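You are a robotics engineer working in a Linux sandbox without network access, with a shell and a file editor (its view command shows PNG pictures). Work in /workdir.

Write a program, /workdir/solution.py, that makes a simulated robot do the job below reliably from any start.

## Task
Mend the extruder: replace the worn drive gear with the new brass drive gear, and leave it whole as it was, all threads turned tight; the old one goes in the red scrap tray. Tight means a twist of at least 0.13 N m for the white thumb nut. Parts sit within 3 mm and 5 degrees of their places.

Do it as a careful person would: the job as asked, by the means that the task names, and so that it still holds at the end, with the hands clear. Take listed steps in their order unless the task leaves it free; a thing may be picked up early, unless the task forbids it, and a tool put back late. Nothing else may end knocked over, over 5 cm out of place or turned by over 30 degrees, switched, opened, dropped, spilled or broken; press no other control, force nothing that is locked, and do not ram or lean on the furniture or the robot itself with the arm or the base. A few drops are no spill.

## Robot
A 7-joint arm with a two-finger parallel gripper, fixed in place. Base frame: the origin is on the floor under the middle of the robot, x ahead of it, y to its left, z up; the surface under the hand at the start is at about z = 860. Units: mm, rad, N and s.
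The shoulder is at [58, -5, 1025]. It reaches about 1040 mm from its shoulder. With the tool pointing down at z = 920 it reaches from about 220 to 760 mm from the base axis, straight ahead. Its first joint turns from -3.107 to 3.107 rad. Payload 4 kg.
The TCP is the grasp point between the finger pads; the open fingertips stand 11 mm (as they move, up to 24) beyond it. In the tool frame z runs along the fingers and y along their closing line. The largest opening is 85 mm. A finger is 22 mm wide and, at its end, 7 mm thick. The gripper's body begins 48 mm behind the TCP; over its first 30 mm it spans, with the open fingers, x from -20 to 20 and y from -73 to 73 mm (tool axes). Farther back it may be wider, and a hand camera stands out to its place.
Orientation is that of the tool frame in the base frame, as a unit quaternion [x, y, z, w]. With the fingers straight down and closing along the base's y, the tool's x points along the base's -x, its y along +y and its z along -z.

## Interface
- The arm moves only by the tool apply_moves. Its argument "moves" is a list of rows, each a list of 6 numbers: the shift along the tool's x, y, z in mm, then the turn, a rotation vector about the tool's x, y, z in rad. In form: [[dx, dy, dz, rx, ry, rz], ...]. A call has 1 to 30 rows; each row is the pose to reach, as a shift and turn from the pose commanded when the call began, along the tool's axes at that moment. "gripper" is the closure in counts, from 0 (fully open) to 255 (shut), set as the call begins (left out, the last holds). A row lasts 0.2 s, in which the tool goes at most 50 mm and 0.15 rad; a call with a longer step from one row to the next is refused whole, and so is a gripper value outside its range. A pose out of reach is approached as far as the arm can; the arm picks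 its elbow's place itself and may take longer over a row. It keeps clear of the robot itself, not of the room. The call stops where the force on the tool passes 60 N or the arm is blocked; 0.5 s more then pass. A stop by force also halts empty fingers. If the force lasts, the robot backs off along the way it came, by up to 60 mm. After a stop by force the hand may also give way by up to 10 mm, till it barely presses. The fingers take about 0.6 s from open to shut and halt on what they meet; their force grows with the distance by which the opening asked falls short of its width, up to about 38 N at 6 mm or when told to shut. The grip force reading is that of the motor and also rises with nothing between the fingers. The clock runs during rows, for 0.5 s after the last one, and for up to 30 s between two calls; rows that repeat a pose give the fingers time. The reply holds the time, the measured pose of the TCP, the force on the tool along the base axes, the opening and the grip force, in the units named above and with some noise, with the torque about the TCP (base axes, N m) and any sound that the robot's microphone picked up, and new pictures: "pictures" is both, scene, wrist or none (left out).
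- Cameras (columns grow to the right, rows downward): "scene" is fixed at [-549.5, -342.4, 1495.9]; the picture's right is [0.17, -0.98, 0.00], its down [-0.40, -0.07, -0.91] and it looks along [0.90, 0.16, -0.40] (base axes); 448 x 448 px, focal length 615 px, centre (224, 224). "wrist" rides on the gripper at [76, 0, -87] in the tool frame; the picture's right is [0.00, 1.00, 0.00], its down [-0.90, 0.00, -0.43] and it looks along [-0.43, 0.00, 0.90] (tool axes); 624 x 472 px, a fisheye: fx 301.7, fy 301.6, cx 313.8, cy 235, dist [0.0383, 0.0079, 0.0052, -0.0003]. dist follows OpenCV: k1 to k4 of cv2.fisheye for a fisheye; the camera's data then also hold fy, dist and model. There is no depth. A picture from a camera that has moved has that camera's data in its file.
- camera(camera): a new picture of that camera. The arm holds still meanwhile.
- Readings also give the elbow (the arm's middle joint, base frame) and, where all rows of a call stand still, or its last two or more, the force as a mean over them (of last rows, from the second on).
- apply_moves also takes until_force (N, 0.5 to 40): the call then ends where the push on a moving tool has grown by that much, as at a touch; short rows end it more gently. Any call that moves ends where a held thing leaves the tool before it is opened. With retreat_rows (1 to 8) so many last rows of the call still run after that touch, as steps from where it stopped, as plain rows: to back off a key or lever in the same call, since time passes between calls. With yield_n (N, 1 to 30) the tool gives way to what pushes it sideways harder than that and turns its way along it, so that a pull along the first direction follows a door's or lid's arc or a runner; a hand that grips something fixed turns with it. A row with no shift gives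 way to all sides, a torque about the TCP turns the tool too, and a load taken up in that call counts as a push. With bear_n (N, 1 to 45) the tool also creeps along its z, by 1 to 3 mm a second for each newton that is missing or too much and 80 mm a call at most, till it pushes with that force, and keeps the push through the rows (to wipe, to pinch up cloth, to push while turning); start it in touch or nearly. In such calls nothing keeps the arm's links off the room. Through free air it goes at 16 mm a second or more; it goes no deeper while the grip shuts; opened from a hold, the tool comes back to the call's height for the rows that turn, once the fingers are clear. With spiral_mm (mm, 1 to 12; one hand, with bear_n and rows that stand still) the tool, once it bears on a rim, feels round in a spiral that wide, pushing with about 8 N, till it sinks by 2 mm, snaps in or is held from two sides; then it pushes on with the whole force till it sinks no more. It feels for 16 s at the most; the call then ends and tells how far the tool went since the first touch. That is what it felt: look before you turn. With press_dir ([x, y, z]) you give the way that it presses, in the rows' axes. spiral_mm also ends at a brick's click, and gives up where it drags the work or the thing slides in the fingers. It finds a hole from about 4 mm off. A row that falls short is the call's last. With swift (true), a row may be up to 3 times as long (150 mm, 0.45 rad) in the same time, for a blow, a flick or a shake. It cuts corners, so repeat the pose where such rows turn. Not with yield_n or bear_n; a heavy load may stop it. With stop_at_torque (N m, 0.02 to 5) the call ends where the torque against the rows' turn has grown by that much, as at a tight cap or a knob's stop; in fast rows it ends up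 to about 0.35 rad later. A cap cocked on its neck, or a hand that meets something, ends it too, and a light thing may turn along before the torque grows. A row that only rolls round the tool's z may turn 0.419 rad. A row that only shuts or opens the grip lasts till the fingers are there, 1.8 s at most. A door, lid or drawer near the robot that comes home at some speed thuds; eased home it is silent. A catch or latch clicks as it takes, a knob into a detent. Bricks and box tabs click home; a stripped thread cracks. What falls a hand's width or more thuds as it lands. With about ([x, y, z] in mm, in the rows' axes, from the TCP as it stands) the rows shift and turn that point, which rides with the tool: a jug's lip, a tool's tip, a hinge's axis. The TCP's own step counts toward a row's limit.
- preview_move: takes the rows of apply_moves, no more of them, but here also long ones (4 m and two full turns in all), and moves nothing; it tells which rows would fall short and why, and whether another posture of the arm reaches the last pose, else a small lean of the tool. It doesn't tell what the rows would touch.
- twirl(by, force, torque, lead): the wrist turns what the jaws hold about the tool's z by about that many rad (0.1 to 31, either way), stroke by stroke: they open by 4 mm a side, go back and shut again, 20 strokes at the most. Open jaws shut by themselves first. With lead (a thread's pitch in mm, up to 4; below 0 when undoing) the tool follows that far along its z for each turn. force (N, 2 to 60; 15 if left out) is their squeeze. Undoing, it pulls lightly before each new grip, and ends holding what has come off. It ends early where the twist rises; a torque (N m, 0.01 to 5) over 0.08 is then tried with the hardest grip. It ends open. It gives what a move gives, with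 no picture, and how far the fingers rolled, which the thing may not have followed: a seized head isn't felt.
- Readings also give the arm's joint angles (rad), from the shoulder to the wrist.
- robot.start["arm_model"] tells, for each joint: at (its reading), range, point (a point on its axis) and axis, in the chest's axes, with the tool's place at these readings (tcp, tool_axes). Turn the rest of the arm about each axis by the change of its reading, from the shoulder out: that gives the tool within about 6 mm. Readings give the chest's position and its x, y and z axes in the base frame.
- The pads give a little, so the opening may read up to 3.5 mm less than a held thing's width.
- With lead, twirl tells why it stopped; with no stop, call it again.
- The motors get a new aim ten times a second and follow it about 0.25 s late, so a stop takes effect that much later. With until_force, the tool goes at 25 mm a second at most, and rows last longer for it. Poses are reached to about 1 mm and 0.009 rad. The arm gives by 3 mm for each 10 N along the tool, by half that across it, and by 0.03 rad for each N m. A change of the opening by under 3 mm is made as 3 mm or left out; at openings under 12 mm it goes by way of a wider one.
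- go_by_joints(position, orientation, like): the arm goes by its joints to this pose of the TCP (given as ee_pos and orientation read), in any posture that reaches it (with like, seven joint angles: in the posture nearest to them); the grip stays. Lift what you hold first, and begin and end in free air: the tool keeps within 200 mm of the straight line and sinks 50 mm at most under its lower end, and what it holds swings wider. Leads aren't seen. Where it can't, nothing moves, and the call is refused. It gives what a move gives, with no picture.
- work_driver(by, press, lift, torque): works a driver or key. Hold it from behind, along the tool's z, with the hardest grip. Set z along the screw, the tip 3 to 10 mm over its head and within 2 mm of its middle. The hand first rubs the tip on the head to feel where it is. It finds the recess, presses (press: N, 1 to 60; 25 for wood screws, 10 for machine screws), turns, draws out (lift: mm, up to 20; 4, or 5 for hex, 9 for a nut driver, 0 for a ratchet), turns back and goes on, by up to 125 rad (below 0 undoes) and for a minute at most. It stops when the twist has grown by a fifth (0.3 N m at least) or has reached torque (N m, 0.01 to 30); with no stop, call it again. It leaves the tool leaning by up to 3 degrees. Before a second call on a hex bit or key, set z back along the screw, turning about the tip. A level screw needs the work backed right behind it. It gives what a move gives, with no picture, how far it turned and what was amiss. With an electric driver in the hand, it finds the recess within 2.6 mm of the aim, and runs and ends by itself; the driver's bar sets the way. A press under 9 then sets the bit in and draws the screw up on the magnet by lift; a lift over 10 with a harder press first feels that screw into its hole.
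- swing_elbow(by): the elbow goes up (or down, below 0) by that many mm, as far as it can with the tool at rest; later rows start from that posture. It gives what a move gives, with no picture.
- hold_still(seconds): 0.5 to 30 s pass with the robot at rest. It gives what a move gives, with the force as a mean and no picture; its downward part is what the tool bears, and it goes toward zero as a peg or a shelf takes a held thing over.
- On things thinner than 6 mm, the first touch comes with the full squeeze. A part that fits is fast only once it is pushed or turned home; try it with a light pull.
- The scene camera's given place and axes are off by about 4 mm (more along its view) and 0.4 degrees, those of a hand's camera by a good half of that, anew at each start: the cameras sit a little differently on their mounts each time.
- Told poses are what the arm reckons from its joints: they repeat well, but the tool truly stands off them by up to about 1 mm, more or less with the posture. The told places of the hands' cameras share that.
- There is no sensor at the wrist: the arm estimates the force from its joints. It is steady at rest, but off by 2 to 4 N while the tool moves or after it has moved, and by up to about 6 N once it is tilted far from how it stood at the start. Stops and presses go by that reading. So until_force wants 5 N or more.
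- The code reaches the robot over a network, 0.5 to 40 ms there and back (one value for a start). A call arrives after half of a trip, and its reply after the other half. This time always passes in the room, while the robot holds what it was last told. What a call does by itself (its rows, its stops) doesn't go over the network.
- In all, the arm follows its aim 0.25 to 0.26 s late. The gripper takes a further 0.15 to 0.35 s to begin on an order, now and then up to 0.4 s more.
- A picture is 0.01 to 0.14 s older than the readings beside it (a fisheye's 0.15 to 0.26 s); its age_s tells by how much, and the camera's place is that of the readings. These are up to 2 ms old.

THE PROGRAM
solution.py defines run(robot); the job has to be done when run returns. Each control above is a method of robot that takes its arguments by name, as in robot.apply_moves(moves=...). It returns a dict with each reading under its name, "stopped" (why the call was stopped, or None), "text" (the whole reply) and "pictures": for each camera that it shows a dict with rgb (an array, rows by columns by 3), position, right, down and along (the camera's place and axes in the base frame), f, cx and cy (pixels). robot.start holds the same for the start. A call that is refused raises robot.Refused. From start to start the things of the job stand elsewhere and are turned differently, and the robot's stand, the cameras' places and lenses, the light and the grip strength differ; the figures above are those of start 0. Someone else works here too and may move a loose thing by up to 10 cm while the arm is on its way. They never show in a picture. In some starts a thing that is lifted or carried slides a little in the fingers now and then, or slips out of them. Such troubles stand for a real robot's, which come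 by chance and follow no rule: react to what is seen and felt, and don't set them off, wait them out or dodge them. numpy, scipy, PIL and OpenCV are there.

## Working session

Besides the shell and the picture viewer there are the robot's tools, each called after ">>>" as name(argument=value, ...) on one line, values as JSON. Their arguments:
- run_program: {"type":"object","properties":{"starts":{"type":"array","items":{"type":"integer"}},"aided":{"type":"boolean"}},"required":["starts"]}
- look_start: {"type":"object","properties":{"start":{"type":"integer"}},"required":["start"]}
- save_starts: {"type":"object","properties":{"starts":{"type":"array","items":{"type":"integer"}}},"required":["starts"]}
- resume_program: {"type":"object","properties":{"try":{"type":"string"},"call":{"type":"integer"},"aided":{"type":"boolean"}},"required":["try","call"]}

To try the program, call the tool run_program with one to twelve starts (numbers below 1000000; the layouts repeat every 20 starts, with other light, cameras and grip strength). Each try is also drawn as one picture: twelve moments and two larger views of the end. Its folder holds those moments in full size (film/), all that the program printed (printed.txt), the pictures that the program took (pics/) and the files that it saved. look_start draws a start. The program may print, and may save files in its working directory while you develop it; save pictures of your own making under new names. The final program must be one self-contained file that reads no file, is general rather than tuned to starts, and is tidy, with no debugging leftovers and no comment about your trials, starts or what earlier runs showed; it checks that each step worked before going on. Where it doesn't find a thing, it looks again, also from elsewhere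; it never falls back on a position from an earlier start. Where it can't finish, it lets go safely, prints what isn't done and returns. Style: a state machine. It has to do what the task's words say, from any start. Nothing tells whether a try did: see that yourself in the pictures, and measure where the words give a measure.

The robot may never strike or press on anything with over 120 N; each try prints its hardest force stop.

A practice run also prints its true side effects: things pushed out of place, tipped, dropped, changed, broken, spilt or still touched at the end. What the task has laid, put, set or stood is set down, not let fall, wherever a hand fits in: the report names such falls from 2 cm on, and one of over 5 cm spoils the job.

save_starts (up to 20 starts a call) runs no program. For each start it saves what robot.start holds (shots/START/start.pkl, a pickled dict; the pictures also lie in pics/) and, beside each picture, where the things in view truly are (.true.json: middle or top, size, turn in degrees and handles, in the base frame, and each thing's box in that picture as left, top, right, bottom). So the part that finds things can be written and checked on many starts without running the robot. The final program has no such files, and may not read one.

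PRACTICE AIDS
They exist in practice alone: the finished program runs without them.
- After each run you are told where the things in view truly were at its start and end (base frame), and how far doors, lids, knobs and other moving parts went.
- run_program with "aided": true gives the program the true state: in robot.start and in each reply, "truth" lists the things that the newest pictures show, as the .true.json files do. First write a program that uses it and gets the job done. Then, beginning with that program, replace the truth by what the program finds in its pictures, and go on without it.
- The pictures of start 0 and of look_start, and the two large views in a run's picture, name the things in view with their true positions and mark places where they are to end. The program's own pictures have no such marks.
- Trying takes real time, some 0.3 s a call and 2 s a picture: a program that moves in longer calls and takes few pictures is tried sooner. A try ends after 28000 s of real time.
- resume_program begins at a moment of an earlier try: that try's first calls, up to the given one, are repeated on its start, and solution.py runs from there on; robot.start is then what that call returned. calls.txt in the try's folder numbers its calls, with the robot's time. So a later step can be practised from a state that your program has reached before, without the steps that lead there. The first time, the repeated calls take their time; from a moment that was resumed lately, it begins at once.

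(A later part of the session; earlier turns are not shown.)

```bash
cd /workdir; cat > truth.py <<'E'
import json,glob,numpy as np
def load(i):
    T={}
    for c in ['scene','wrist']:
        for t in json.load(open(f'shots/{i}/pics/000_{c}.true.json'))['things']:
            p=t.get('centre',t.get('top'))
            if p is None: continue
            n=t['name']
            if n=='white thumb nut':
                T.setdefault('nuts',set()).add(tuple(p))
            else: T[n]=t
    return T
E
python3 -c "
import pickle,json,numpy as np
from truth import load
def R(a):
    a=np.radians(a);return np.array([[np.cos(a),-np.sin(a)],[np.sin(a),np.cos(a)]])
for i in range(20):
    d=pickle.load(open(f'shots/{i}/start.pkl','rb'))
    T=load(i)
    g=T['brass drive gear'];b=T['extruder body'];c=T['extruder cover']
    yaw=g['yaw']
    rel=lambda t,o=g,y=yaw:(R(-y)@(np.array(t['centre'][:2])-o['centre'][:2])).round(0) if t else None
    print(i,'gear',g['centre'][:2],yaw,'body',b['centre'][:2],b['yaw'],'r',round(np.hypot(*b['centre'][:2])),'|body',rel(b),'board',rel(T.get('extruder kit board')),'tray',rel(T.get('scrap tray')),'leaf',rel(T.get('extruder leaflet')),'worn',rel(T.get('worn drive gear'),c,c['yaw']),'idler',rel(T.get('idler bearing'),c,c['yaw']),'body',rel(b,c,c['yaw']),d['ee_pos'],np.round(d['joint angles'],1))
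"; cat shots/9/pics/000_wrist.true.json
```

```text
0 gear [438.0, -268.0] -135.0 body [607.0, -134.0] -125.0 r 622 |body [-214.   25.] board [-115.   31.] tray [100.  30.] leaf [-130.  228.] worn [-9. -0.] idler None body [ 1. -8.] [385.5, -251.0, 1142.7] [-0.4  0.2  0.4  1.3 -0.1  1.6 -2.4]
1 gear [376.0, -315.0] -135.0 body [461.0, -266.0] -145.0 r 532 |body [-95.  25.] board [-115.   30.] tray None leaf [-107.  226.] worn [-10.  -0.] idler [13. -1.] body [ 0. -9.] [459.0, -29.6, 1104.1] [-2.4 -0.5 -1.6  1.4 -0.6  1.7 -2.5]
2 gear [470.0, -298.0] -135.0 body [557.0, -236.0] -146.0 r 605 |body [-105.   18.] board None tray None leaf None worn [-10.   1.] idler [12.  0.] body [-0. -7.] [361.3, 106.7, 1204.7] [ 2.2 -0.3  1.3  1.3  0.3  1.9  2.4]
3 gear [366.0, -324.0] -137.0 body [506.0, -239.0] -125.0 r 560 |body [-160.   33.] board [-116.   29.] tray [99. 30.] leaf None worn None idler None body [ 0. -7.] [348.1, -142.4, 1210.8] [-0.   0.   0.5  1.3 -0.   1.8 -2.7]
4 gear [455.0, -373.0] -137.0 body [640.0, -252.0] -143.0 r 688 |body [-218.   38.] board [-116.   29.] tray [99. 30.] leaf None worn [-10.   0.] idler [13.  0.] body [-0. -7.] [181.4, -329.6, 1103.9] [-1.2  0.1  0.   1.6  0.   1.5 -1.9]
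5 gear [502.0, -249.0] -136.0 body [650.0, -132.0] -170.0 r 663 |body [-188.   19.] board None tray [100.  31.] leaf None worn [-10.  -0.] idler [13. -0.] body [ 1. -8.] [254.1, -277.9, 1213.6] [-0.5  0.1  0.5  1.3 -0.   1.8 -2.1]
6 gear [418.0, -207.0] -135.0 body [549.0, -147.0] -137.0 r 568 |body [-135.   50.] board [-115.   29.] tray [100.  30.] leaf [-100.  235.] worn [-10.   1.] idler [13.  0.] body [ 0. -7.] [447.3, -24.6, 1126.7] [ 2.1 -0.7  1.4  1.4  0.7  1.8  2.5]
7 gear [341.0, -411.0] -136.0 body [517.0, -284.0] -167.0 r 590 |body [-215.   31.] board None tray None leaf None worn [-10.   0.] idler [12.  0.] body [-1. -8.] [431.6, 65.7, 1103.6] [-0.7  0.4 -1.3  1.5  0.4  1.6  2.6]
8 gear [429.0, -191.0] -136.0 body [572.0, -124.0] -133.0 r 585 |body [-149.   51.] board None tray [100.  30.] leaf None worn [-10.   0.] idler None body [ 0. -8.] [223.1, -302.8, 1178.6] [-0.7  0.1  0.5  1.4 -0.   1.7 -2. ]
9 gear [286.0, -275.0] -134.0 body [460.0, -144.0] -146.0 r 482 |body [-215.   34.] board [-115.   31.] tray [101.  29.] leaf [-89. 231.] worn [-9.  0.] idler [13. -0.] body [ 1. -8.] [217.6, -371.9, 1103.4] [-1.2  0.2  0.   1.4  0.   1.5 -2. ]
10 gear [242.0, -302.0] -135.0 body [375.0, -219.0] -125.0 r 434 |body [-153.   35.] board [-115.   30.] tray [100.  29.] leaf [-143.  242.] worn [-9. -0.] idler [13. -1.] body [ 1. -8.] [113.2, -358.9, 1133.8] [-1.4  0.1  0.   1.5  0.   1.6 -1.7]
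11 gear [397.0, -305.0] -133.0 body [546.0, -149.0] -144.0 r 566 |body [-216.    3.] board [-116.   29.] tray [99. 31.] leaf [-127.  234.] worn [-10.  -0.] idler [12. -0.] body [-0. -7.] [380.1, -258.6, 1171.1] [-0.5  0.2  0.2  1.2 -0.1  1.7 -2.4]
12 gear [354.0, -193.0] -136.0 body [456.0, -102.0] -143.0 r 467 |body [-137.    5.] board [-115.   31.] tray None leaf None worn [-10.   0.] idler None body [ 0. -8.] [375.4, 14.4, 1213.1] [ 2.  -0.4  1.2  1.3  0.4  1.9  2.5]
13 gear [469.0, -292.0] -137.0 body [654.0, -188.0] -138.0 r 680 |body [-206.   50.] board None tray None leaf None worn [-11.   0.] idler [12. -0.] body [-0. -8.] [338.7, 163.6, 1179.7] [ 0.5  0.  -0.   1.4  0.   1.7  2.6]
14 gear [455.0, -382.0] -137.0 body [589.0, -312.0] -125.0 r 667 |body [-146.   40.] board [-116.   29.] tray None leaf None worn [-10.   0.] idler [12.  0.] body [ 1. -8.] [442.5, -28.3, 1103.9] [-2.3 -0.6 -1.5  1.5 -0.6  1.7 -2.4]
15 gear [400.0, -287.0] -136.0 body [556.0, -140.0] -143.0 r 573 |body [-214.    3.] board [-115.   31.] tray [100.  30.] leaf [-124.  238.] worn [-10.   0.] idler [13.  0.] body [ 0. -8.] [454.8, -25.6, 1126.5] [ 0.5  0.2  0.8  1.4 -0.1  1.6 -2.9]
16 gear [410.0, -294.0] -133.0 body [560.0, -171.0] -160.0 r 586 |body [-192.   26.] board [-116.   29.] tray None leaf None worn [-10.   1.] idler [13. -0.] body [ 0. -8.] [376.5, 11.9, 1213.4] [ 2.  -0.4  1.3  1.3  0.4  1.9  2.6]
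17 gear [396.0, -238.0] -135.0 body [515.0, -170.0] -132.0 r 542 |body [-132.   36.] board [-115.   30.] tray None leaf None worn [-10.   1.] idler [13.  1.] body [ 0. -8.] [375.4, 24.3, 1175.7] [ 1.9 -0.4  1.2  1.5  0.4  1.8  2.5]
18 gear [369.0, -257.0] -135.0 body [516.0, -110.0] -136.0 r 528 |body [-208.    0.] board [-115.   29.] tray [100.  31.] leaf None worn [-11.   1.] idler [12. -0.] body [-1. -8.] [377.1, -8.2, 1125.4] [-2.  -0.5 -1.3  1.6 -0.5  1.7 -2.4]
19 gear [422.0, -206.0] -136.0 body [584.0, -66.0] -146.0 r 588 |body [-214.   12.] board None tray None leaf None worn [-11.   0.] idler [12.  0.] body [-1. -8.] [360.4, 108.0, 1216.1] [ 2.2 -0.3  1.4  1.3  0.3  1.9  2.4]
{"time_s": 0.0, "things": [{"name": "extruder body", "centre": [460.0, -144.0, 914.0], "size": [120.0, 100.0, 91.0], "yaw": -146.0, "tilt": 0, "foot_top_z": [869.0, 960.0], "box": [448, 296, 503, 353]}, {"name": "brass drive gear", "centre": [286.0, -275.0, 877.0], "size": [20.0, 20.0, 16.0], "yaw": -134.0, "tilt": 0, "foot_top_z": [869.0, 885.0], "box": [384, 223, 403, 243]}, {"name": "idler bearing", "centre": [454.0, -157.0, 931.0], "size": [22.0, 22.0, 7.0], "yaw": -146.0, "tilt": 0, "foot_top_z": [927.0, 934.0]}, {"name": "extruder cover", "centre": [465.0, -150.0, 945.0], "size": [94.0, 34.0, 8.0], "yaw": -146.0, "tilt": 0, "foot_top_z": [941.0, 949.0]}, {"name": "white thumb nut", "centre": [494.0, -130.0, 955.0], "size": [23.0, 23.0, 13.0], "yaw": -146.0, "tilt": 0, "foot_top_z": [949.0, 962.0]}, {"name": "white thumb nut", "centre": [435.0, -171.0, 955.0], "size": [23.0, 23.0, 13.0], "yaw": -146.0, "tilt": 0, "foot_top_z": [949.0, 962.0]}, {"name": "worn drive gear", "centre": [473.0, -145.0, 931.0], "size": [20.0, 20.0, 16.0], "yaw": -146.0, "tilt": 0, "foot_top_z": [923.0, 939.0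]}, {"name": "red scrap tray", "top": [237.0, -368.0, 873.0], "size": [82.0, 66.0], "yaw": -134.0}, {"name": "scrap tray", "centre": [237.0, -368.0, 881.0], "size": [90.0, 75.0, 24.0], "yaw": -134.0, "tilt": 0, "foot_top_z": [869.0, 893.0], "box": [259, 139, 370, 246]}, {"name": "amplifier board", "centre": [347.0, -544.0, 865.0], "size": [66.0, 50.0, 11.0], "yaw": -135.0, "tilt": 0, "foot_top_z": [860.0, 871.0], "box": [156, 241, 214, 292]}, {"name": "extruder kit board", "centre": [388.0, -214.0, 868.0], "size": [560.0, 180.0, 17.0], "yaw": -134.0, "tilt": 0, "foot_top_z": [860.0, 877.0], "box": [230, 96, 530, 375]}, {"name": "extruder leaflet", "centre": [514.0, -372.0, 980.0], "size": [380.0, 178.0, 239.0], "yaw": -135.0, "tilt": 0, "foot_top_z": [860.0, 1099.0], "box": [97, 249, 427, 487]}, {"name": "relay board", "centre": [287.0, -604.0, 865.0], "size": [66.0, 50.0, 11.0], "yaw": -135.0, "tilt": 0, "foot_top_z": [860.0, 871.0], "box": [112, 198, 164, 256]}, {"name": "terminal block", "centre": [212.0, -658.0, 867.0], "size": [36.0, 12.0, 14.0], "yaw": 25.0, "tilt": 0, "foot_top_z": [860.0, 874.0], "box": [77, 161, 104, 193]}, {"name": "iron lead", "centre": [458.0, -613.0, 867.0], "corners": [[552.0, -561.0, 862.0], [510.0, -536.0, 862.0], [377.0, -674.0, 876.0], [405.0, -715.0, 911.0]], "top_z": 911.0, "box": [80, 281, 167, 343]}, {"name": "solder reel", "centre": [308.0, -732.0, 874.0], "size": [56.0, 53.0, 28.0], "yaw": -45.0, "tilt": 0, "foot_top_z": [860.0, 888.0], "box": [48, 224, 88, 267]}]}
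```

```bash
cd /workdir; python3 -c "
import pickle,numpy as np
from PIL import Image
def crop(i,cam,box,s):
    im=Image.fromarray(pickle.load(open(f'shots/{i}/start.pkl','rb'))['pictures'][cam]['rgb']).crop(box)
    return im.resize((im.width*s,im.height*s),Image.BICUBIC)
a=crop(6,'scene',(160,110,430,340),4); a.save('v/a.png')
"
```

```text
(no output)
```

View /workdir/v/a.png

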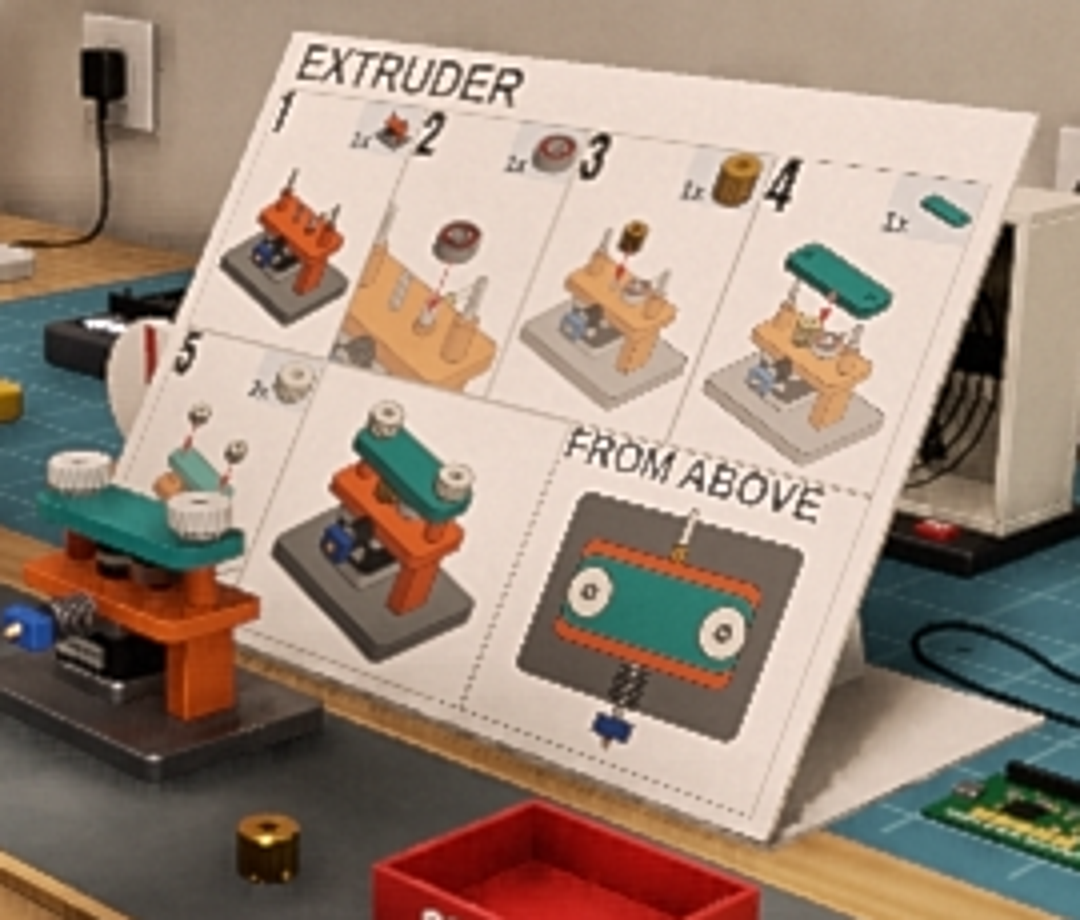

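```bash
cd /workdir; cat > base.py <<'E'
import numpy as np, cv2, pickle, time
from scipy.spatial.transform import Rotation as Rot
def tool_rot(yaw,tilt=0.0):
    return Rot.from_euler('z',yaw)*Rot.from_quat([0,1,0,0])*Rot.from_euler('y',tilt)
class Arm:
    def __init__(s,robot):
        s.r=robot; s.last=robot.start; s.sync(); s.n=0
    def sync(s):
        s.p=np.array(s.last['ee_pos'],float); s.R=Rot.from_quat(s.last['orientation'])
    def note(s,r,tag=''):
        s.last=r
        print(tag,'|',r['text'].replace('\n',' ; ')[:900])
        return r
    def go(s,p,R=None,step=40,rstep=0.14,hold=0,quiet=False,**kw):
        R=R if R is not None else s.R
        p=np.array(p,float)
        while True:
            d=s.R.inv().apply(p-s.p); w=(s.R.inv()*R).as_rotvec()
            n=max(1,int(np.ceil(max(np.linalg.norm(d)/step,np.linalg.norm(w)/rstep))))
            m=min(n,30-hold)
            rows=[list(np.r_[d,w]*(i+1)/n) for i in range(m)]
            if m==n: rows+= [rows[-1]]*hold
            r=s.r.apply_moves(moves=rows,**kw); s.last=r
            if r['stopped']:
                s.sync(); break
            s.p=s.p+s.R.apply(d*m/n); s.R=s.R*Rot.from_rotvec(w*m/n)
            if m==n: break
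        if not quiet: s.note(r,'go %s'%np.round(p,1))
        return r
    def grip(s,c,n=2):
        r=s.r.apply_moves(moves=[[0]*6]*n,gripper=int(c)); return s.note(r,'grip %d'%c)
    def pic(s,name,cam='wrist'):
        r=s.r.camera(camera=cam)
        d=dict(r['pictures'][cam]); d['ee_pos']=r.get('ee_pos',s.last['ee_pos']); d['orientation']=r.get('orientation',s.last['orientation']); d['truth']=r.get('truth'); d['grip_width']=r.get('grip_width')
        pickle.dump(d,open(name+'.pkl','wb'))
        return d
def things(r,name):
    t=r['truth']; t=t['things'] if isinstance(t,dict) else t
    return [x for x in t if x['name']==name]
E
cat > p1.py <<'E'
def run(robot):
    a=Arm(robot)
    print(type(robot.start['truth']), str(robot.start['truth'])[:300])
    c=things(robot.start,'extruder cover')[0]; g=things(robot.start,'brass drive gear')[0]
    C=np.array(c['centre']); G=np.array(g['centre']); yaw=np.radians(c['yaw'])
    a.go([a.p[0],a.p[1],1200])
    R=tool_rot(np.radians(-135))
    r=robot.go_by_joints(position=[400,-150,1200],orientation=list(R.as_quat()),like=[-0.4,0.2,0,1.3,0,1.6,1.2]); a.note(r,'joints'); a.sync()
    a.go([C[0],C[1],1100],tool_rot(yaw),hold=2); d=a.pic('a0'); print(robot.camera(camera='wrist').keys())
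    a.go([C[0],C[1],1020],hold=2); a.pic('a1')
    a.go([C[0],C[1],985],hold=2); a.pic('a2')
    a.go([C[0],C[1],990],tool_rot(yaw-np.pi/2),hold=2); a.pic('a3')
    a.go([C[0],C[1],990],tool_rot(yaw+np.pi/2-0.5),hold=2); a.pic('a4')
    a.go([C[0],C[1],1020],tool_rot(yaw),hold=2)
    a.go([G[0],G[1],1020],hold=2); a.pic('a5')
    a.go([G[0],G[1],915],hold=2); a.pic('a6')
    a.go([G[0],G[1],890],hold=2); a.pic('a7')
    a.go([G[0],G[1],1020],hold=2)
    for c in (60,120,170,200,255,0):
        a.grip(c,3)
        if c in(170,255): a.pic('g%d'%c)
E
cat base.py p1.py > solution.py
```

```text
(no output)
```

>>> run_program(starts=[0], aided=true)

```text
start 0: the program ran to its end; ended at 44 s after 29 calls; force stops 0; side effects: none; picture: runs/002_start0/film.png
truly, at the start (base frame, mm): extruder body middle [607.0, -134.0, 914.0], turned -125.0 degrees; brass drive gear middle [438.0, -268.0, 877.0], turned -135.0 degrees; extruder cover middle [614.0, -138.0, 945.0], turned -125.0 degrees; white thumb nut middle [634.0, -108.0, 955.0], turned -125.0 degrees; white thumb nut middle [593.0, -168.0, 955.0], turned -125.0 degrees; worn drive gear middle [619.0, -130.0, 931.0], turned -125.0 degrees; red scrap tray top [388.0, -360.0, 873.0], turned -135.0 degrees; scrap tray middle [388.0, -360.0, 881.0], turned -135.0 degrees; extruder kit board middle [541.0, -209.0, 868.0], turned -135.0 degrees; extruder leaflet middle [691.0, -337.0, 980.0], turned -135.0 degrees; amplifier board middle [523.0, -509.0, 865.0], turned -135.0 degrees; relay board middle [463.0, -569.0, 865.0], turned -135.0 degrees
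truly, at the end (base frame, mm): extruder body middle [607.0, -134.0, 914.0], turned -125.0 degrees; brass drive gear middle [438.0, -268.0, 877.0], turned -135.0 degrees; extruder cover middle [614.0, -138.0, 945.0], turned -125.0 degrees; white thumb nut middle [634.0, -108.0, 955.0], turned -125.0 degrees; white thumb nut middle [593.0, -168.0, 955.0], turned -125.0 degrees; worn drive gear middle [619.0, -130.0, 931.0], turned -125.0 degrees; red scrap tray top [388.0, -360.0, 873.0], turned -135.0 degrees; scrap tray middle [388.0, -360.0, 881.0], turned -135.0 degrees; extruder kit board middle [541.0, -209.0, 868.0], turned -135.0 degrees; extruder leaflet middle [691.0, -337.0, 980.0], turned -135.0 degrees; amplifier board middle [523.0, -509.0, 865.0], turned -135.0 degrees; relay board middle [463.0, -569.0, 865.0], turned -135.0 degrees; terminal block middle [389.0, -622.0, 867.0], turned 25.0 degrees; iron lead middle [635.0, -578.0, 867.0]
truly, parts that move: motor test stand flywheel turns from 0 (shut) to 360 (open) degrees: -0 at the start, -0 to -0 on the way, -0 at the end; cell tester test button slides from 0 (shut) to 2 (open) mm: -0 at the start, -0 to -0 on the way, -0 at the end; soldering station heat dial turns from 0 (shut) to 140 (open) degrees: 0 at the start, 0 to 0 on the way, 0 at the end
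st axes: [[1.0, 0.0, 0.0], [0.0, 1.0, 0.0], [0.0, 0.0, 1.0]]
grip 120 | t: 37.1 ; ee_pos: [438.6, -268.3, 1020.3] ; orientation: [0.887, 0.462, 0.0, 0.001] ; force: [0.8, 0.0, -1.0] ; mean force: [0.72, -0.04, -1.03] ; ft_torque: [0.26, 0.26, -0.02] ; grip_width: 45.1 ; grip_force: 0.2 ; joint angles: [-0.644, 0.393, -0.038, 1.449, 0.017, 1.3, 1.564] ; elbow: [185.1, -100.9, 1414.2] ; joints allow a turn about the tool's z of: [5.585, -2.443] ; chest position: [0.1, 0.1, 1024.6] ; chest axes: [[1.0, 0.0, 0.0], [0.0, 1.0, 0.0], [0.0, 0.0, 1.0]]
grip 170 | t: 38.6 ; ee_pos: [438.6, -268.3, 1020.3] ; orientation: [0.887, 0.462, 0.0, 0.001] ; force: [0.8, -0.1, -0.9] ; mean force: [0.79, -0.02, -1.01] ; ft_torque: [0.29, 0.26, -0.04] ; grip_width: 27.9 ; grip_force: 0.0 ; joint angles: [-0.644, 0.393, -0.038, 1.449, 0.017, 1.3, 1.564] ; elbow: [185.1, -100.9, 1414.2] ; joints allow a turn about the tool's z of: [5.585, -2.443] ; chest position: [0.1, 0.1, 1024.6] ; chest axes: [[1.0, 0.0, 0.0], [0.0, 1.0, 0.0], [0.0, 0.0, 1.0]]
grip 200 | t: 40.0 ; ee_pos: [438.6, -268.3, 1020.3] ; orientation: [0.887, 0.462, 0.0, 0.001] ; force: [0.7, 0.0, -0.9] ; mean force: [0.75, 0.0, -1.0] ; ft_torque: [0.28, 0.25, -0.02] ; grip_width: 18.1 ; grip_force: 0.0 ; joint angles: [-0.644, 0.393, -0.038, 1.449, 0.017, 1.3, 1.564] ; elbow: [185.1, -100.9, 1414.2] ; joints allow a turn about the tool's z of: [5.585, -2.443] ; chest position: [0.1, 0.1, 1024.6] ; chest axes: [[1.0, 0.0, 0.0], [0.0, 1.0, 0.0], [0.0, 0.0, 1.0]]
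grip 255 | t: 41.7 ; ee_pos: [438.6, -268.3, 1020.3] ; orientation: [0.887, 0.462, 0.0, 0.001] ; force: [0.8, 0.0, -1.0] ; mean force: [0.75, 0.02, -0.97] ; ft_torque: [0.28, 0.27, -0.01] ; grip_width: 0.0 ; grip_force: 28.9 ; joint angles: [-0.644, 0.393, -0.038, 1.449, 0.017, 1.3, 1.564] ; elbow: [185.1, -100.9, 1414.2] ; joints allow a turn about the tool's z of: [5.585, -2.443] ; chest position: [0.1, 0.1, 1024.6] ; chest axes: [[1.0, 0.0, 0.0], [0.0, 1.0, 0.0], [0.0, 0.0, 1.0]]
grip 0 | t: 43.7 ; ee_pos: [438.6, -268.3, 1020.3] ; orientation: [0.887, 0.462, 0.0, 0.001] ; force: [0.8, 0.0, -1.0] ; mean force: [0.75, 0.03, -0.95] ; ft_torque: [0.27, 0.27, -0.04] ; grip_width: 85.3 ; grip_force: 0.1 ; joint angles: [-0.644, 0.393, -0.038, 1.449, 0.017, 1.3, 1.564] ; elbow: [185.1, -100.9, 1414.2] ; joints allow a turn about the tool's z of: [5.585, -2.443] ; chest position: [0.1, 0.1, 1024.6] ; chest axes: [[1.0, 0.0, 0.0], [0.0, 1.0, 0.0], [0.0, 0.0, 1.0]]
```

```bash
cd /workdir; ls runs/002_start0 runs/002_start0/*/ | head -70; cut -c1-420 runs/002_start0/printed.txt | head -16; cat runs/002_start0/calls.txt | cut -c1-150 | head -8
```

```text
runs/002_start0:
a0.pkl
a1.pkl
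a2.pkl
a3.pkl
a4.pkl
a5.pkl
a6.pkl
a7.pkl
calls.txt
film
film.png
g170.pkl
g255.pkl
pics
printed.txt
solution.py

runs/002_start0/film/:
00_0s.png
01_12s.png
02_12s.png
03_20s.png
04_20s.png
05_28s.png
06_28s.png
07_34s.png
08_34s.png
09_40s.png
10_40s.png
11_44s.png

runs/002_start0/pics/:
000_scene.json
000_scene.png
000_wrist.json
000_wrist.png
005_wrist.json
005_wrist.png
006_wrist.json
006_wrist.png
008_wrist.json
008_wrist.png
010_wrist.json
010_wrist.png
013_wrist.json
013_wrist.png
015_wrist.json
015_wrist.png
019_wrist.json
019_wrist.png
021_wrist.json
021_wrist.png
023_wrist.json
023_wrist.png
029_wrist.json
029_wrist.png
033_wrist.json
033_wrist.png
<class 'list'> [{'name': 'extruder body', 'centre': [607.0, -134.0, 914.0], 'size': [120.0, 100.0, 91.0], 'yaw': -125.0, 'tilt': 0, 'foot_top_z': [869.0, 960.0]}, {'name': 'brass drive gear', 'centre': [438.0, -268.0, 877.0], 'size': [20.0, 20.0, 16.0], 'yaw': -135.0, 'tilt': 0, 'foot_top_z': [869.0, 885.0]}, {'na
go [ 385.5 -251.  1200. ] | t: 0.9 ; ee_pos: [385.5, -250.7, 1200.1] ; orientation: [0.0, 1.0, -0.001, 0.001] ; force: [0.0, 0.2, -1.0] ; ft_torque: [0.15, 0.06, 0.01] ; grip_width: 85.3 ; grip_force: 0.0 ; joint angles: [-0.396, 0.255, 0.391, 1.08, -0.099, 1.822, -2.391] ; elbow: [158.0, -47.0, 1431.0] ; joints allow a turn about the tool's z of: [0.698, -5.76] ; chest position: [0.1, 0.1, 1024.6] ; chest axes: [[1.
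joints | t: 12.0 ; ee_pos: [399.7, -149.9, 1200.0] ; orientation: [0.924, 0.382, 0.0, -0.001] ; force: [0.3, -0.8, 0.4] ; ft_torque: [0.32, 0.18, -0.13] ; grip_width: 85.3 ; grip_force: 0.1 ; joint angles: [-0.449, 0.157, -0.037, 1.192, 0.005, 1.794, 1.197] ; elbow: [116.8, -32.9, 1440.1] ; chest position: [0.1, 0.1, 1024.6] ; chest axes: [[1.0, 0.0, 0.0], [0.0, 1.0, 0.0], [0.0, 0.0, 1.0]]
go [ 614. -138. 1100.] | t: 14.1 ; ee_pos: [614.4, -137.8, 1100.2] ; orientation: [0.886, 0.464, 0.0, 0.001] ; force: [-1.0, 1.0, -1.2] ; mean force: [-0.49, 0.77, -1.33] ; ft_torque: [0.02, -0.02, 0.14] ; grip_width: 85.3 ; grip_force: 0.1 ; joint angles: [-0.26, 0.672, -0.042, 0.724, 0.03, 1.745, 1.197] ; elbow: [311.1, -72.0, 1354.0] ; joints allow a turn about the tool's z of: [4.538, -2.094] ; chest position: [0
dict_keys(['stopped', 'text', 'taken', 'truth', 'pictures'])
go [ 614. -138. 1020.] | t: 15.7 ; ee_pos: [614.5, -138.0, 1020.2] ; orientation: [0.886, 0.464, 0.0, 0.001] ; force: [0.1, -0.1, -0.7] ; mean force: [0.08, -0.02, -1.03] ; ft_torque: [0.61, 0.07, 0.2] ; grip_width: 85.3 ; grip_force: 0.1 ; joint angles: [-0.267, 0.661, -0.051, 0.998, 0.033, 1.482, 1.19] ; elbow: [308.1, -74.0, 1356.9] ; joints allow a turn about the tool's z of: [4.712, -2.094] ; chest position: [0.
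go [ 614. -138.  985.] | t: 16.9 ; ee_pos: [614.7, -138.0, 985.3] ; orientation: [0.886, 0.464, 0.0, 0.001] ; force: [0.4, -0.1, -0.3] ; mean force: [0.39, -0.26, -1.06] ; ft_torque: [0.24, 0.21, 0.06] ; grip_width: 85.3 ; grip_force: 0.0 ; joint angles: [-0.269, 0.675, -0.052, 1.084, 0.037, 1.381, 1.187] ; elbow: [312.0, -75.0, 1352.9] ; joints allow a turn about the tool's z of: [4.712, -2.094] ; chest position: [0
go [ 614. -138.  990.] | t: 20.2 ; ee_pos: [614.1, -137.7, 990.2] ; orientation: [0.954, -0.3, 0.001, 0.0] ; force: [-1.8, -0.1, -1.0] ; mean force: [-1.72, -0.1, -0.95] ; ft_torque: [0.01, -0.19, 0.08] ; grip_width: 85.3 ; grip_force: 0.0 ; joint angles: [-0.103, 0.674, 0.295, 1.086, -0.185, 1.405, -0.243] ; elbow: [321.9, -32.9, 1352.0] ; joints allow a turn about the tool's z of: [3.142, -3.665] ; chest position: 
go [ 614. -138.  990.] | t: 24.9 ; ee_pos: [614.4, -138.2, 989.8] ; orientation: [0.528, 0.849, -0.001, 0.002] ; force: [0.3, 0.7, -0.8] ; mean force: [0.32, 0.49, -0.69] ; ft_torque: [0.03, 0.12, -0.17] ; grip_width: 85.3 ; grip_force: 0.1 ; joint angles: [-0.379, 0.689, -0.283, 1.07, 0.185, 1.401, 2.157] ; elbow: [304.9, -103.9, 1350.8] ; joints allow a turn about the tool's z of: [5.76, -1.047] ; chest position: [
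go [ 614. -138. 1020.] | t: 27.5 ; ee_pos: [614.2, -138.3, 1020.1] ; orientation: [0.887, 0.462, -0.002, 0.001] ; force: [-0.8, -0.8, -1.7] ; mean force: [-0.8, -0.81, -1.69] ; ft_torque: [0.49, -0.05, -0.1] ; grip_width: 85.3 ; grip_force: 0.0 ; joint angles: [-0.269, 0.663, -0.051, 0.993, 0.035, 1.487, 1.185] ; elbow: [308.0, -73.9, 1356.3] ; joints allow a turn about the tool's z of: [4.712, -2.094] ; chest positi
go [ 438. -268. 1020.] | t: 29.6 ; ee_pos: [438.3, -268.6, 1020.5] ; orientation: [0.887, 0.462, 0.0, 0.001] ; force: [-0.1, 0.6, -0.8] ; mean force: [-0.55, 0.2, -0.91] ; ft_torque: [0.14, 0.05, 0.01] ; grip_width: 85.3 ; grip_force: 0.0 ; joint angles: [-0.639, 0.393, -0.03, 1.449, 0.014, 1.299, 1.567] ; elbow: [186.0, -100.1, 1414.0] ; joints allow a turn about the tool's z of: [5.585, -2.443] ; chest position: [0
go [ 438. -268.  915.] | t: 31.2 ; ee_pos: [438.6, -268.6, 915.5] ; orientation: [0.887, 0.462, 0.0, 0.001] ; force: [0.8, 0.2, 0.5] ; mean force: [0.92, 0.2, -0.15] ; ft_torque: [0.12, 0.31, 0.13] ; grip_width: 85.3 ; grip_force: 0.0 ; joint angles: [-0.641, 0.496, -0.031, 1.648, 0.019, 0.997, 1.562] ; elbow: [217.0, -124.1, 1395.2] ; joints allow a turn about the tool's z of: [5.585, -2.443] ; chest position: [0.1,
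go [ 438. -268.  890.] | t: 32.3 ; ee_pos: [438.4, -268.7, 890.3] ; orientation: [0.887, 0.462, -0.001, 0.0] ; force: [1.6, -0.6, -0.1] ; mean force: [1.7, -0.67, -0.46] ; ft_torque: [0.13, 0.11, -0.03] ; grip_width: 85.3 ; grip_force: 0.1 ; joint angles: [-0.641, 0.531, -0.031, 1.682, 0.023, 0.929, 1.56] ; elbow: [227.0, -130.9, 1388.0] ; joints allow a turn about the tool's z of: [5.585, -2.443] ; chest position: [
go [ 438. -268. 1020.] | t: 34.1 ; ee_pos: [438.6, -268.2, 1020.7] ; orientation: [0.887, 0.462, 0.0, 0.001] ; force: [0.4, -0.1, -1.1] ; mean force: [0.27, 0.06, -0.4] ; ft_torque: [0.23, 0.21, 0.02] ; grip_width: 85.3 ; grip_force: 0.0 ; joint angles: [-0.644, 0.393, -0.038, 1.447, 0.017, 1.3, 1.564] ; elbow: [185.1, -100.9, 1414.2] ; joints allow a turn about the tool's z of: [5.585, -2.443] ; chest position: [0.1
grip 60 | t: 35.6 ; ee_pos: [438.5, -268.3, 1020.6] ; orientation: [0.887, 0.462, 0.0, 0.001] ; force: [0.4, 0.0, -1.1] ; mean force: [0.37, -0.01, -1.09] ; ft_torque: [0.21, 0.22, 0.01] ; grip_width: 65.1 ; grip_force: 0.0 ; joint angles: [-0.644, 0.393, -0.038, 1.447, 0.017, 1.3, 1.564] ; elbow: [185.1, -100.9, 1414.2] ; joints allow a turn about the tool's z of: [5.585, -2.443] ; chest position: [0.1, 0.1, 1024.6]
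grip 120 | t: 37.1 ; ee_pos: [438.6, -268.3, 1020.3] ; orientation: [0.887, 0.462, 0.0, 0.001] ; force: [0.8, 0.0, -1.0] ; mean force: [0.72, -0.04, -1.03] ; ft_torque: [0.26, 0.26, -0.02] ; grip_width: 45.1 ; grip_force: 0.2 ; joint angles: [-0.644, 0.393, -0.038, 1.449, 0.017, 1.3, 1.564] ; elbow: [185.1, -100.9, 1414.2] ; joints allow a turn about the tool's z of: [5.585, -2.443] ; chest position: [0.1, 0.1, 1024.
1 0.9 s apply_moves
2 12.0 s go_by_joints
3 14.1 s apply_moves
4 14.1 s camera
5 14.2 s camera
6 15.7 s apply_moves
7 15.7 s camera
8 16.9 s apply_moves
```

```bash
cd /workdir; cat > show.py <<'E'
import pickle,sys,numpy as np
from PIL import Image, ImageDraw
def ld(p):
    if p.endswith('.pkl'): return pickle.load(open(p,'rb'))['rgb']
    return np.array(Image.open(p).convert('RGB'))
def sheet(items,cols=2,out='v/a.png',box=None,s=1,labels=True):
    ims=[]
    for it in items:
        b=box
        if isinstance(it,tuple): it,b=it
        im=Image.fromarray(ld(it) if isinstance(it,str) else it)
        if b: im=im.crop(b)
        im=im.resize((int(im.width*s),int(im.height*s)),Image.BICUBIC)
        if labels and isinstance(it,str): ImageDraw.Draw(im).text((3,3),it[-34:],fill=(255,255,0))
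        ims.append(im)
    w=max(i.width for i in ims);h=max(i.height for i in ims)
    rows=-(-len(ims)//cols)
    S=Image.new('RGB',(w*cols,h*rows))
    for k,i in enumerate(ims): S.paste(i,(k%cols*w,k//cols*h))
    S.save(out)
E
python3 -c "
from show import *
d='runs/002_start0/'
sheet([d+n+'.pkl' for n in 'a0 a1 a2 a3 a4 a5 a7 g170 g255'.split()],3)
sheet([(d+'a6.pkl',(260,150,370,260)),(d+'a7.pkl',(260,200,370,310))],2,'v/b.png',s=6)
"
```

```text
(no output)
```

View /workdir/v/a.png

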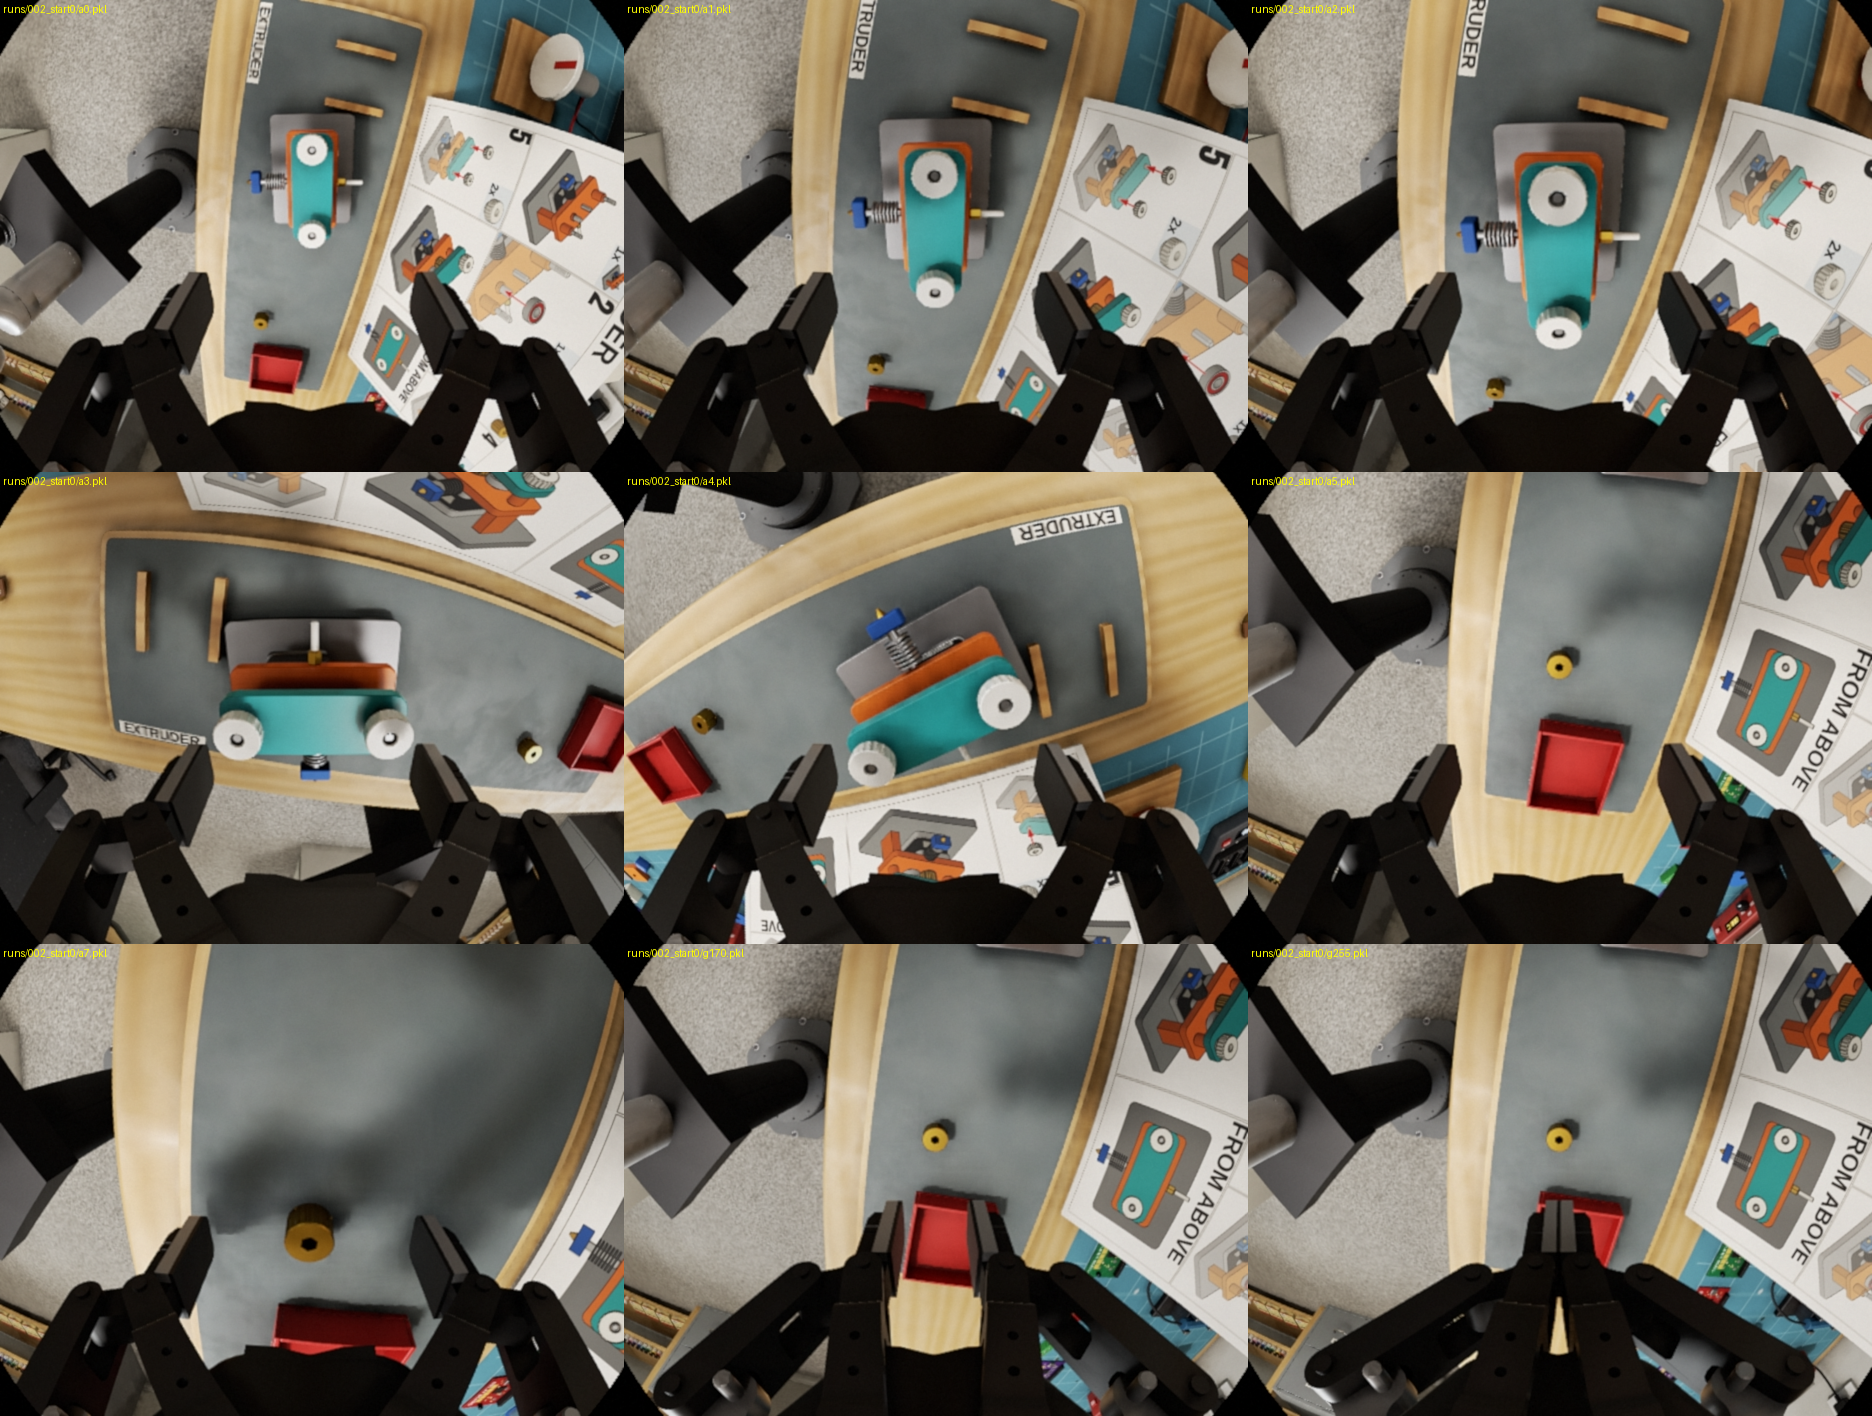

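View /workdir/v/b.png

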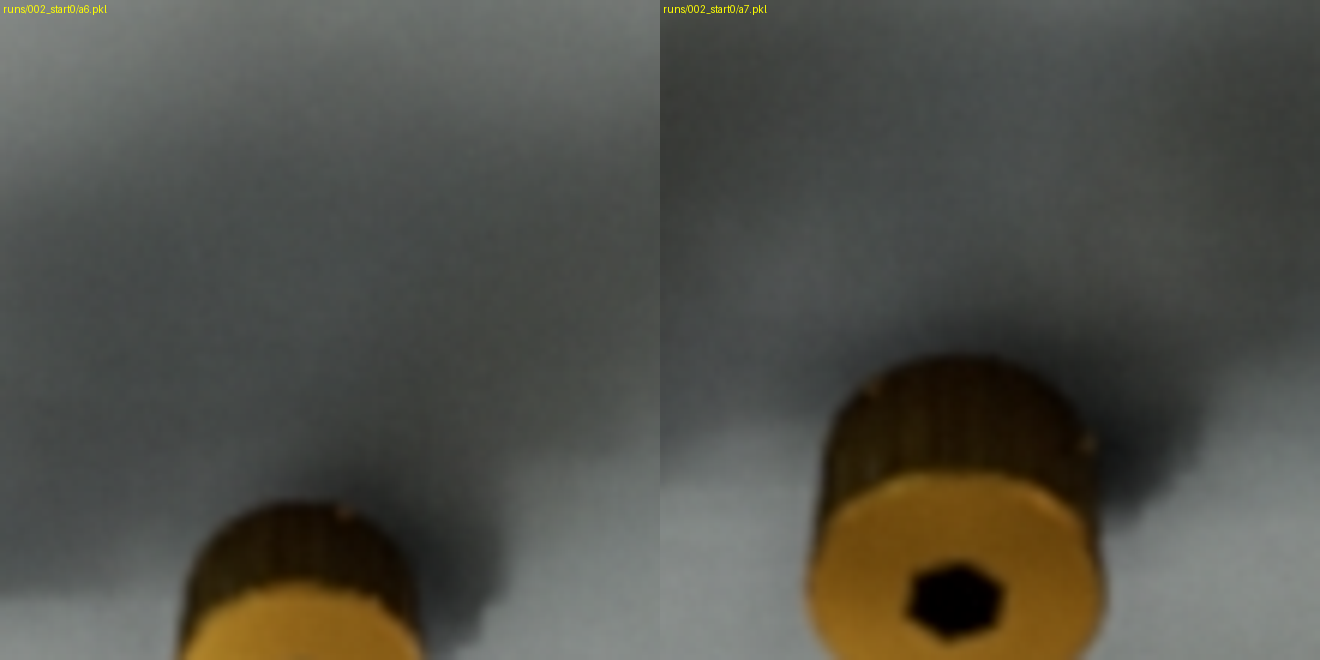

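```bash
cd /workdir; python3 - <<'E'
s=open('base.py').read()
s=s.replace("""        print(tag,'|',r['text'].replace('\\n',' ; ')[:900])""","""        L=[l for l in r['text'].split('\\n') if not l.startswith(('chest','elbow','orientation','joint angles'))]
        e=Rot.from_quat(r['orientation'])*Rot.from_quat([0,1,0,0]).inv()
        print(tag,'|',' ; '.join(L)[:900],'ypr',e.as_euler('ZYX',degrees=True).round(1),'q7',r['joint angles'][6])""")
s+='''
def tr(r,*names):
    for t in r['truth']:
        if any(n in t['name'] for n in names): print('   T',t['name'],t.get('centre'),t.get('yaw'),t.get('tilt'),t.get('foot_top_z'))
def cnt(w): return int(round(np.interp(w,[0,18.1,27.9,45.1,65.1,85.3],[255,200,170,120,60,0])))
'''
open('base.py','w').write(s)
E
cat > p2.py <<'E'
def run(robot):
    a=Arm(robot)
    c=things(robot.start,'extruder cover')[0]
    C=np.array(c['centre']); yaw=np.radians(c['yaw']); u=np.array([np.cos(yaw),np.sin(yaw),0])
    a.go([a.p[0],a.p[1],1200],quiet=True)
    R=tool_rot(np.radians(-135))
    r=robot.go_by_joints(position=[400,-150,1200],orientation=list(R.as_quat()),like=[-0.4,0.2,0,1.3,0,1.6,1.2]); a.last=r; a.sync()
    N=C+36*u
    a.go([N[0],N[1],1000],tool_rot(yaw),hold=2,gripper=cnt(36)); a.pic('b0')
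    a.go([N[0],N[1],975],hold=2); d=a.pic('b1'); tr(d,'nut','body')
    for k in range(4):
        r=robot.twirl(by=-6.28,force=20,lead=-1.0); a.note(r,'twirl'); print(r.keys()); a.sync()
        d=a.pic('c%d'%k); tr(d,'nut','body')
E
cat base.py p2.py > solution.py
```

```text
(no output)
```

>>> run_program(starts=[0], aided=true)

```text
start 0: the program ran to its end; ended at 175 s after 14 calls; force stops 0; side effects: none; picture: runs/003_start0/film.png
truly, at the start (base frame, mm): extruder body middle [607.0, -134.0, 914.0], turned -125.0 degrees; brass drive gear middle [438.0, -268.0, 877.0], turned -135.0 degrees; extruder cover middle [614.0, -138.0, 945.0], turned -125.0 degrees; white thumb nut middle [634.0, -108.0, 955.0], turned -125.0 degrees; white thumb nut middle [593.0, -168.0, 955.0], turned -125.0 degrees; worn drive gear middle [619.0, -130.0, 931.0], turned -125.0 degrees; red scrap tray top [388.0, -360.0, 873.0], turned -135.0 degrees; scrap tray middle [388.0, -360.0, 881.0], turned -135.0 degrees; extruder kit board middle [541.0, -209.0, 868.0], turned -135.0 degrees; extruder leaflet middle [691.0, -337.0, 980.0], turned -135.0 degrees; amplifier board middle [523.0, -509.0, 865.0], turned -135.0 degrees; relay board middle [463.0, -569.0, 865.0], turned -135.0 degrees
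truly, at the end (base frame, mm): extruder body middle [607.0, -134.0, 914.0], turned -125.0 degrees; brass drive gear middle [438.0, -268.0, 877.0], turned -135.0 degrees; extruder cover middle [614.0, -138.0, 945.0], turned -125.0 degrees; white thumb nut middle [634.0, -109.0, 955.0], turned -124.0 degrees; white thumb nut middle [593.0, -168.0, 959.0], turned -126.0 degrees; worn drive gear middle [619.0, -130.0, 931.0], turned -125.0 degrees; red scrap tray top [388.0, -360.0, 873.0], turned -135.0 degrees; extruder kit board middle [541.0, -209.0, 868.0], turned -135.0 degrees; extruder leaflet middle [691.0, -337.0, 980.0], turned -135.0 degrees; scrap tray middle [388.0, -360.0, 881.0], turned -135.0 degrees; motor test stand flywheel middle [890.0, -168.0, 920.0], turned to -0.0 degrees (shut 0.0, open 360.0); motor test stand middle [898.0, -176.0, 897.0], turned -135.0 degrees; amplifier board middle [523.0, -509.0, 865.0], turned -135.0 degrees; potentiometer middle [868.0, 57.0, 873.0], turned -35.0 degrees; iron lead middle [635.0, -578.0, 867.0]; relay board middle [463.0, -569.0, 865.0], turned -135.0 degrees
truly, parts that move: motor test stand flywheel turns from 0 (shut) to 360 (open) degrees: -0 at the start, -0 to -0 on the way, -0 at the end
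.22
dict_keys(['stopped', 'text', 't', 'ee_pos', 'orientation', 'force', 'mean force', 'ft_torque', 'grip_width', 'grip_force', 'joint angles', 'elbow', 'chest position', 'chest axes', 'fingers rolled', 'strokes', 'truth', 'pictures'])
   T extruder body [607.0, -134.0, 914.0] -125.0 0 [869.0, 960.0]
   T white thumb nut [634.0, -109.0, 955.0] -125.0 0 [949.0, 962.0]
   T white thumb nut [593.0, -168.0, 956.0] -126.0 0 [950.0, 963.0]
twirl | t: 95.2 ; ee_pos: [593.4, -168.5, 978.0] ; force: [2.1, -0.1, 0.1] ; mean force: [2.06, -0.15, 0.08] ; ft_torque: [0.14, 0.28, 0.02] ; grip_width: 34.9 ; grip_force: 0.0 ; fingers rolled: -6.283 ; strokes: 4 ypr [-125.6    0.2   -0.7] q7 1.204
dict_keys(['stopped', 'text', 't', 'ee_pos', 'orientation', 'force', 'mean force', 'ft_torque', 'grip_width', 'grip_force', 'joint angles', 'elbow', 'chest position', 'chest axes', 'fingers rolled', 'strokes', 'truth', 'pictures'])
   T extruder body [607.0, -134.0, 914.0] -125.0 0 [869.0, 960.0]
   T white thumb nut [634.0, -109.0, 955.0] -125.0 0 [949.0, 962.0]
   T white thumb nut [593.0, -168.0, 957.0] -126.0 0 [951.0, 964.0]
twirl | t: 135.0 ; ee_pos: [593.4, -168.7, 979.4] ; force: [-0.1, -0.4, -0.5] ; mean force: [-0.18, -0.38, -0.48] ; ft_torque: [0.42, 0.13, 0.04] ; grip_width: 34.9 ; grip_force: 0.0 ; fingers rolled: -6.283 ; strokes: 4 ypr [-125.7   -0.    -0.9] q7 1.194
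dict_keys(['stopped', 'text', 't', 'ee_pos', 'orientation', 'force', 'mean force', 'ft_torque', 'grip_width', 'grip_force', 'joint angles', 'elbow', 'chest position', 'chest axes', 'fingers rolled', 'strokes', 'truth', 'pictures'])
   T extruder body [607.0, -134.0, 914.0] -125.0 0 [869.0, 960.0]
   T white thumb nut [634.0, -109.0, 955.0] -125.0 0 [949.0, 962.0]
   T white thumb nut [593.0, -168.0, 958.0] -126.0 0 [952.0, 965.0]
twirl | t: 174.7 ; ee_pos: [593.4, -168.5, 980.6] ; force: [1.0, 0.1, 1.1] ; mean force: [0.94, 0.13, 1.06] ; ft_torque: [0.01, 0.2, -0.17] ; grip_width: 34.9 ; grip_force: 0.1 ; fingers rolled: -6.283 ; strokes: 4 ypr [-125.6   -0.3   -0.9] q7 1.187
dict_keys(['stopped', 'text', 't', 'ee_pos', 'orientation', 'force', 'mean force', 'ft_torque', 'grip_width', 'grip_force', 'joint angles', 'elbow', 'chest position', 'chest axes', 'fingers rolled', 'strokes', 'truth', 'pictures'])
   T extruder body [607.0, -134.0, 914.0] -125.0 0 [869.0, 960.0]
   T white thumb nut [634.0, -109.0, 955.0] -124.0 0 [949.0, 962.0]
   T white thumb nut [593.0, -168.0, 959.0] -126.0 0 [953.0, 966.0]
```

```bash
cd /workdir; cat runs/003_start0/calls.txt; cat > p3.py <<'E'
def run(robot):
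    a=Arm(robot)
    for k in range(4):
        r=robot.twirl(by=-18.85,force=20,lead=-1.0); a.note(r,'twirl'); a.sync()
        d=a.pic('c%d'%k); tr(d,'nut')
        if r['grip_width']<28: break
    a.go(a.p+[0,0,20],hold=2); d=a.pic('d0'); tr(d,'nut')
E
cat base.py p3.py > solution.py
```

```text
1 1.0 s apply_moves
2 12.1 s go_by_joints
3 14.4 s apply_moves
4 14.4 s camera
5 15.6 s apply_moves
6 15.6 s camera
7 55.9 s twirl
8 56.0 s camera
9 95.2 s twirl
10 95.2 s camera
11 135.0 s twirl
12 135.1 s camera
13 174.7 s twirl
14 174.8 s camera
```

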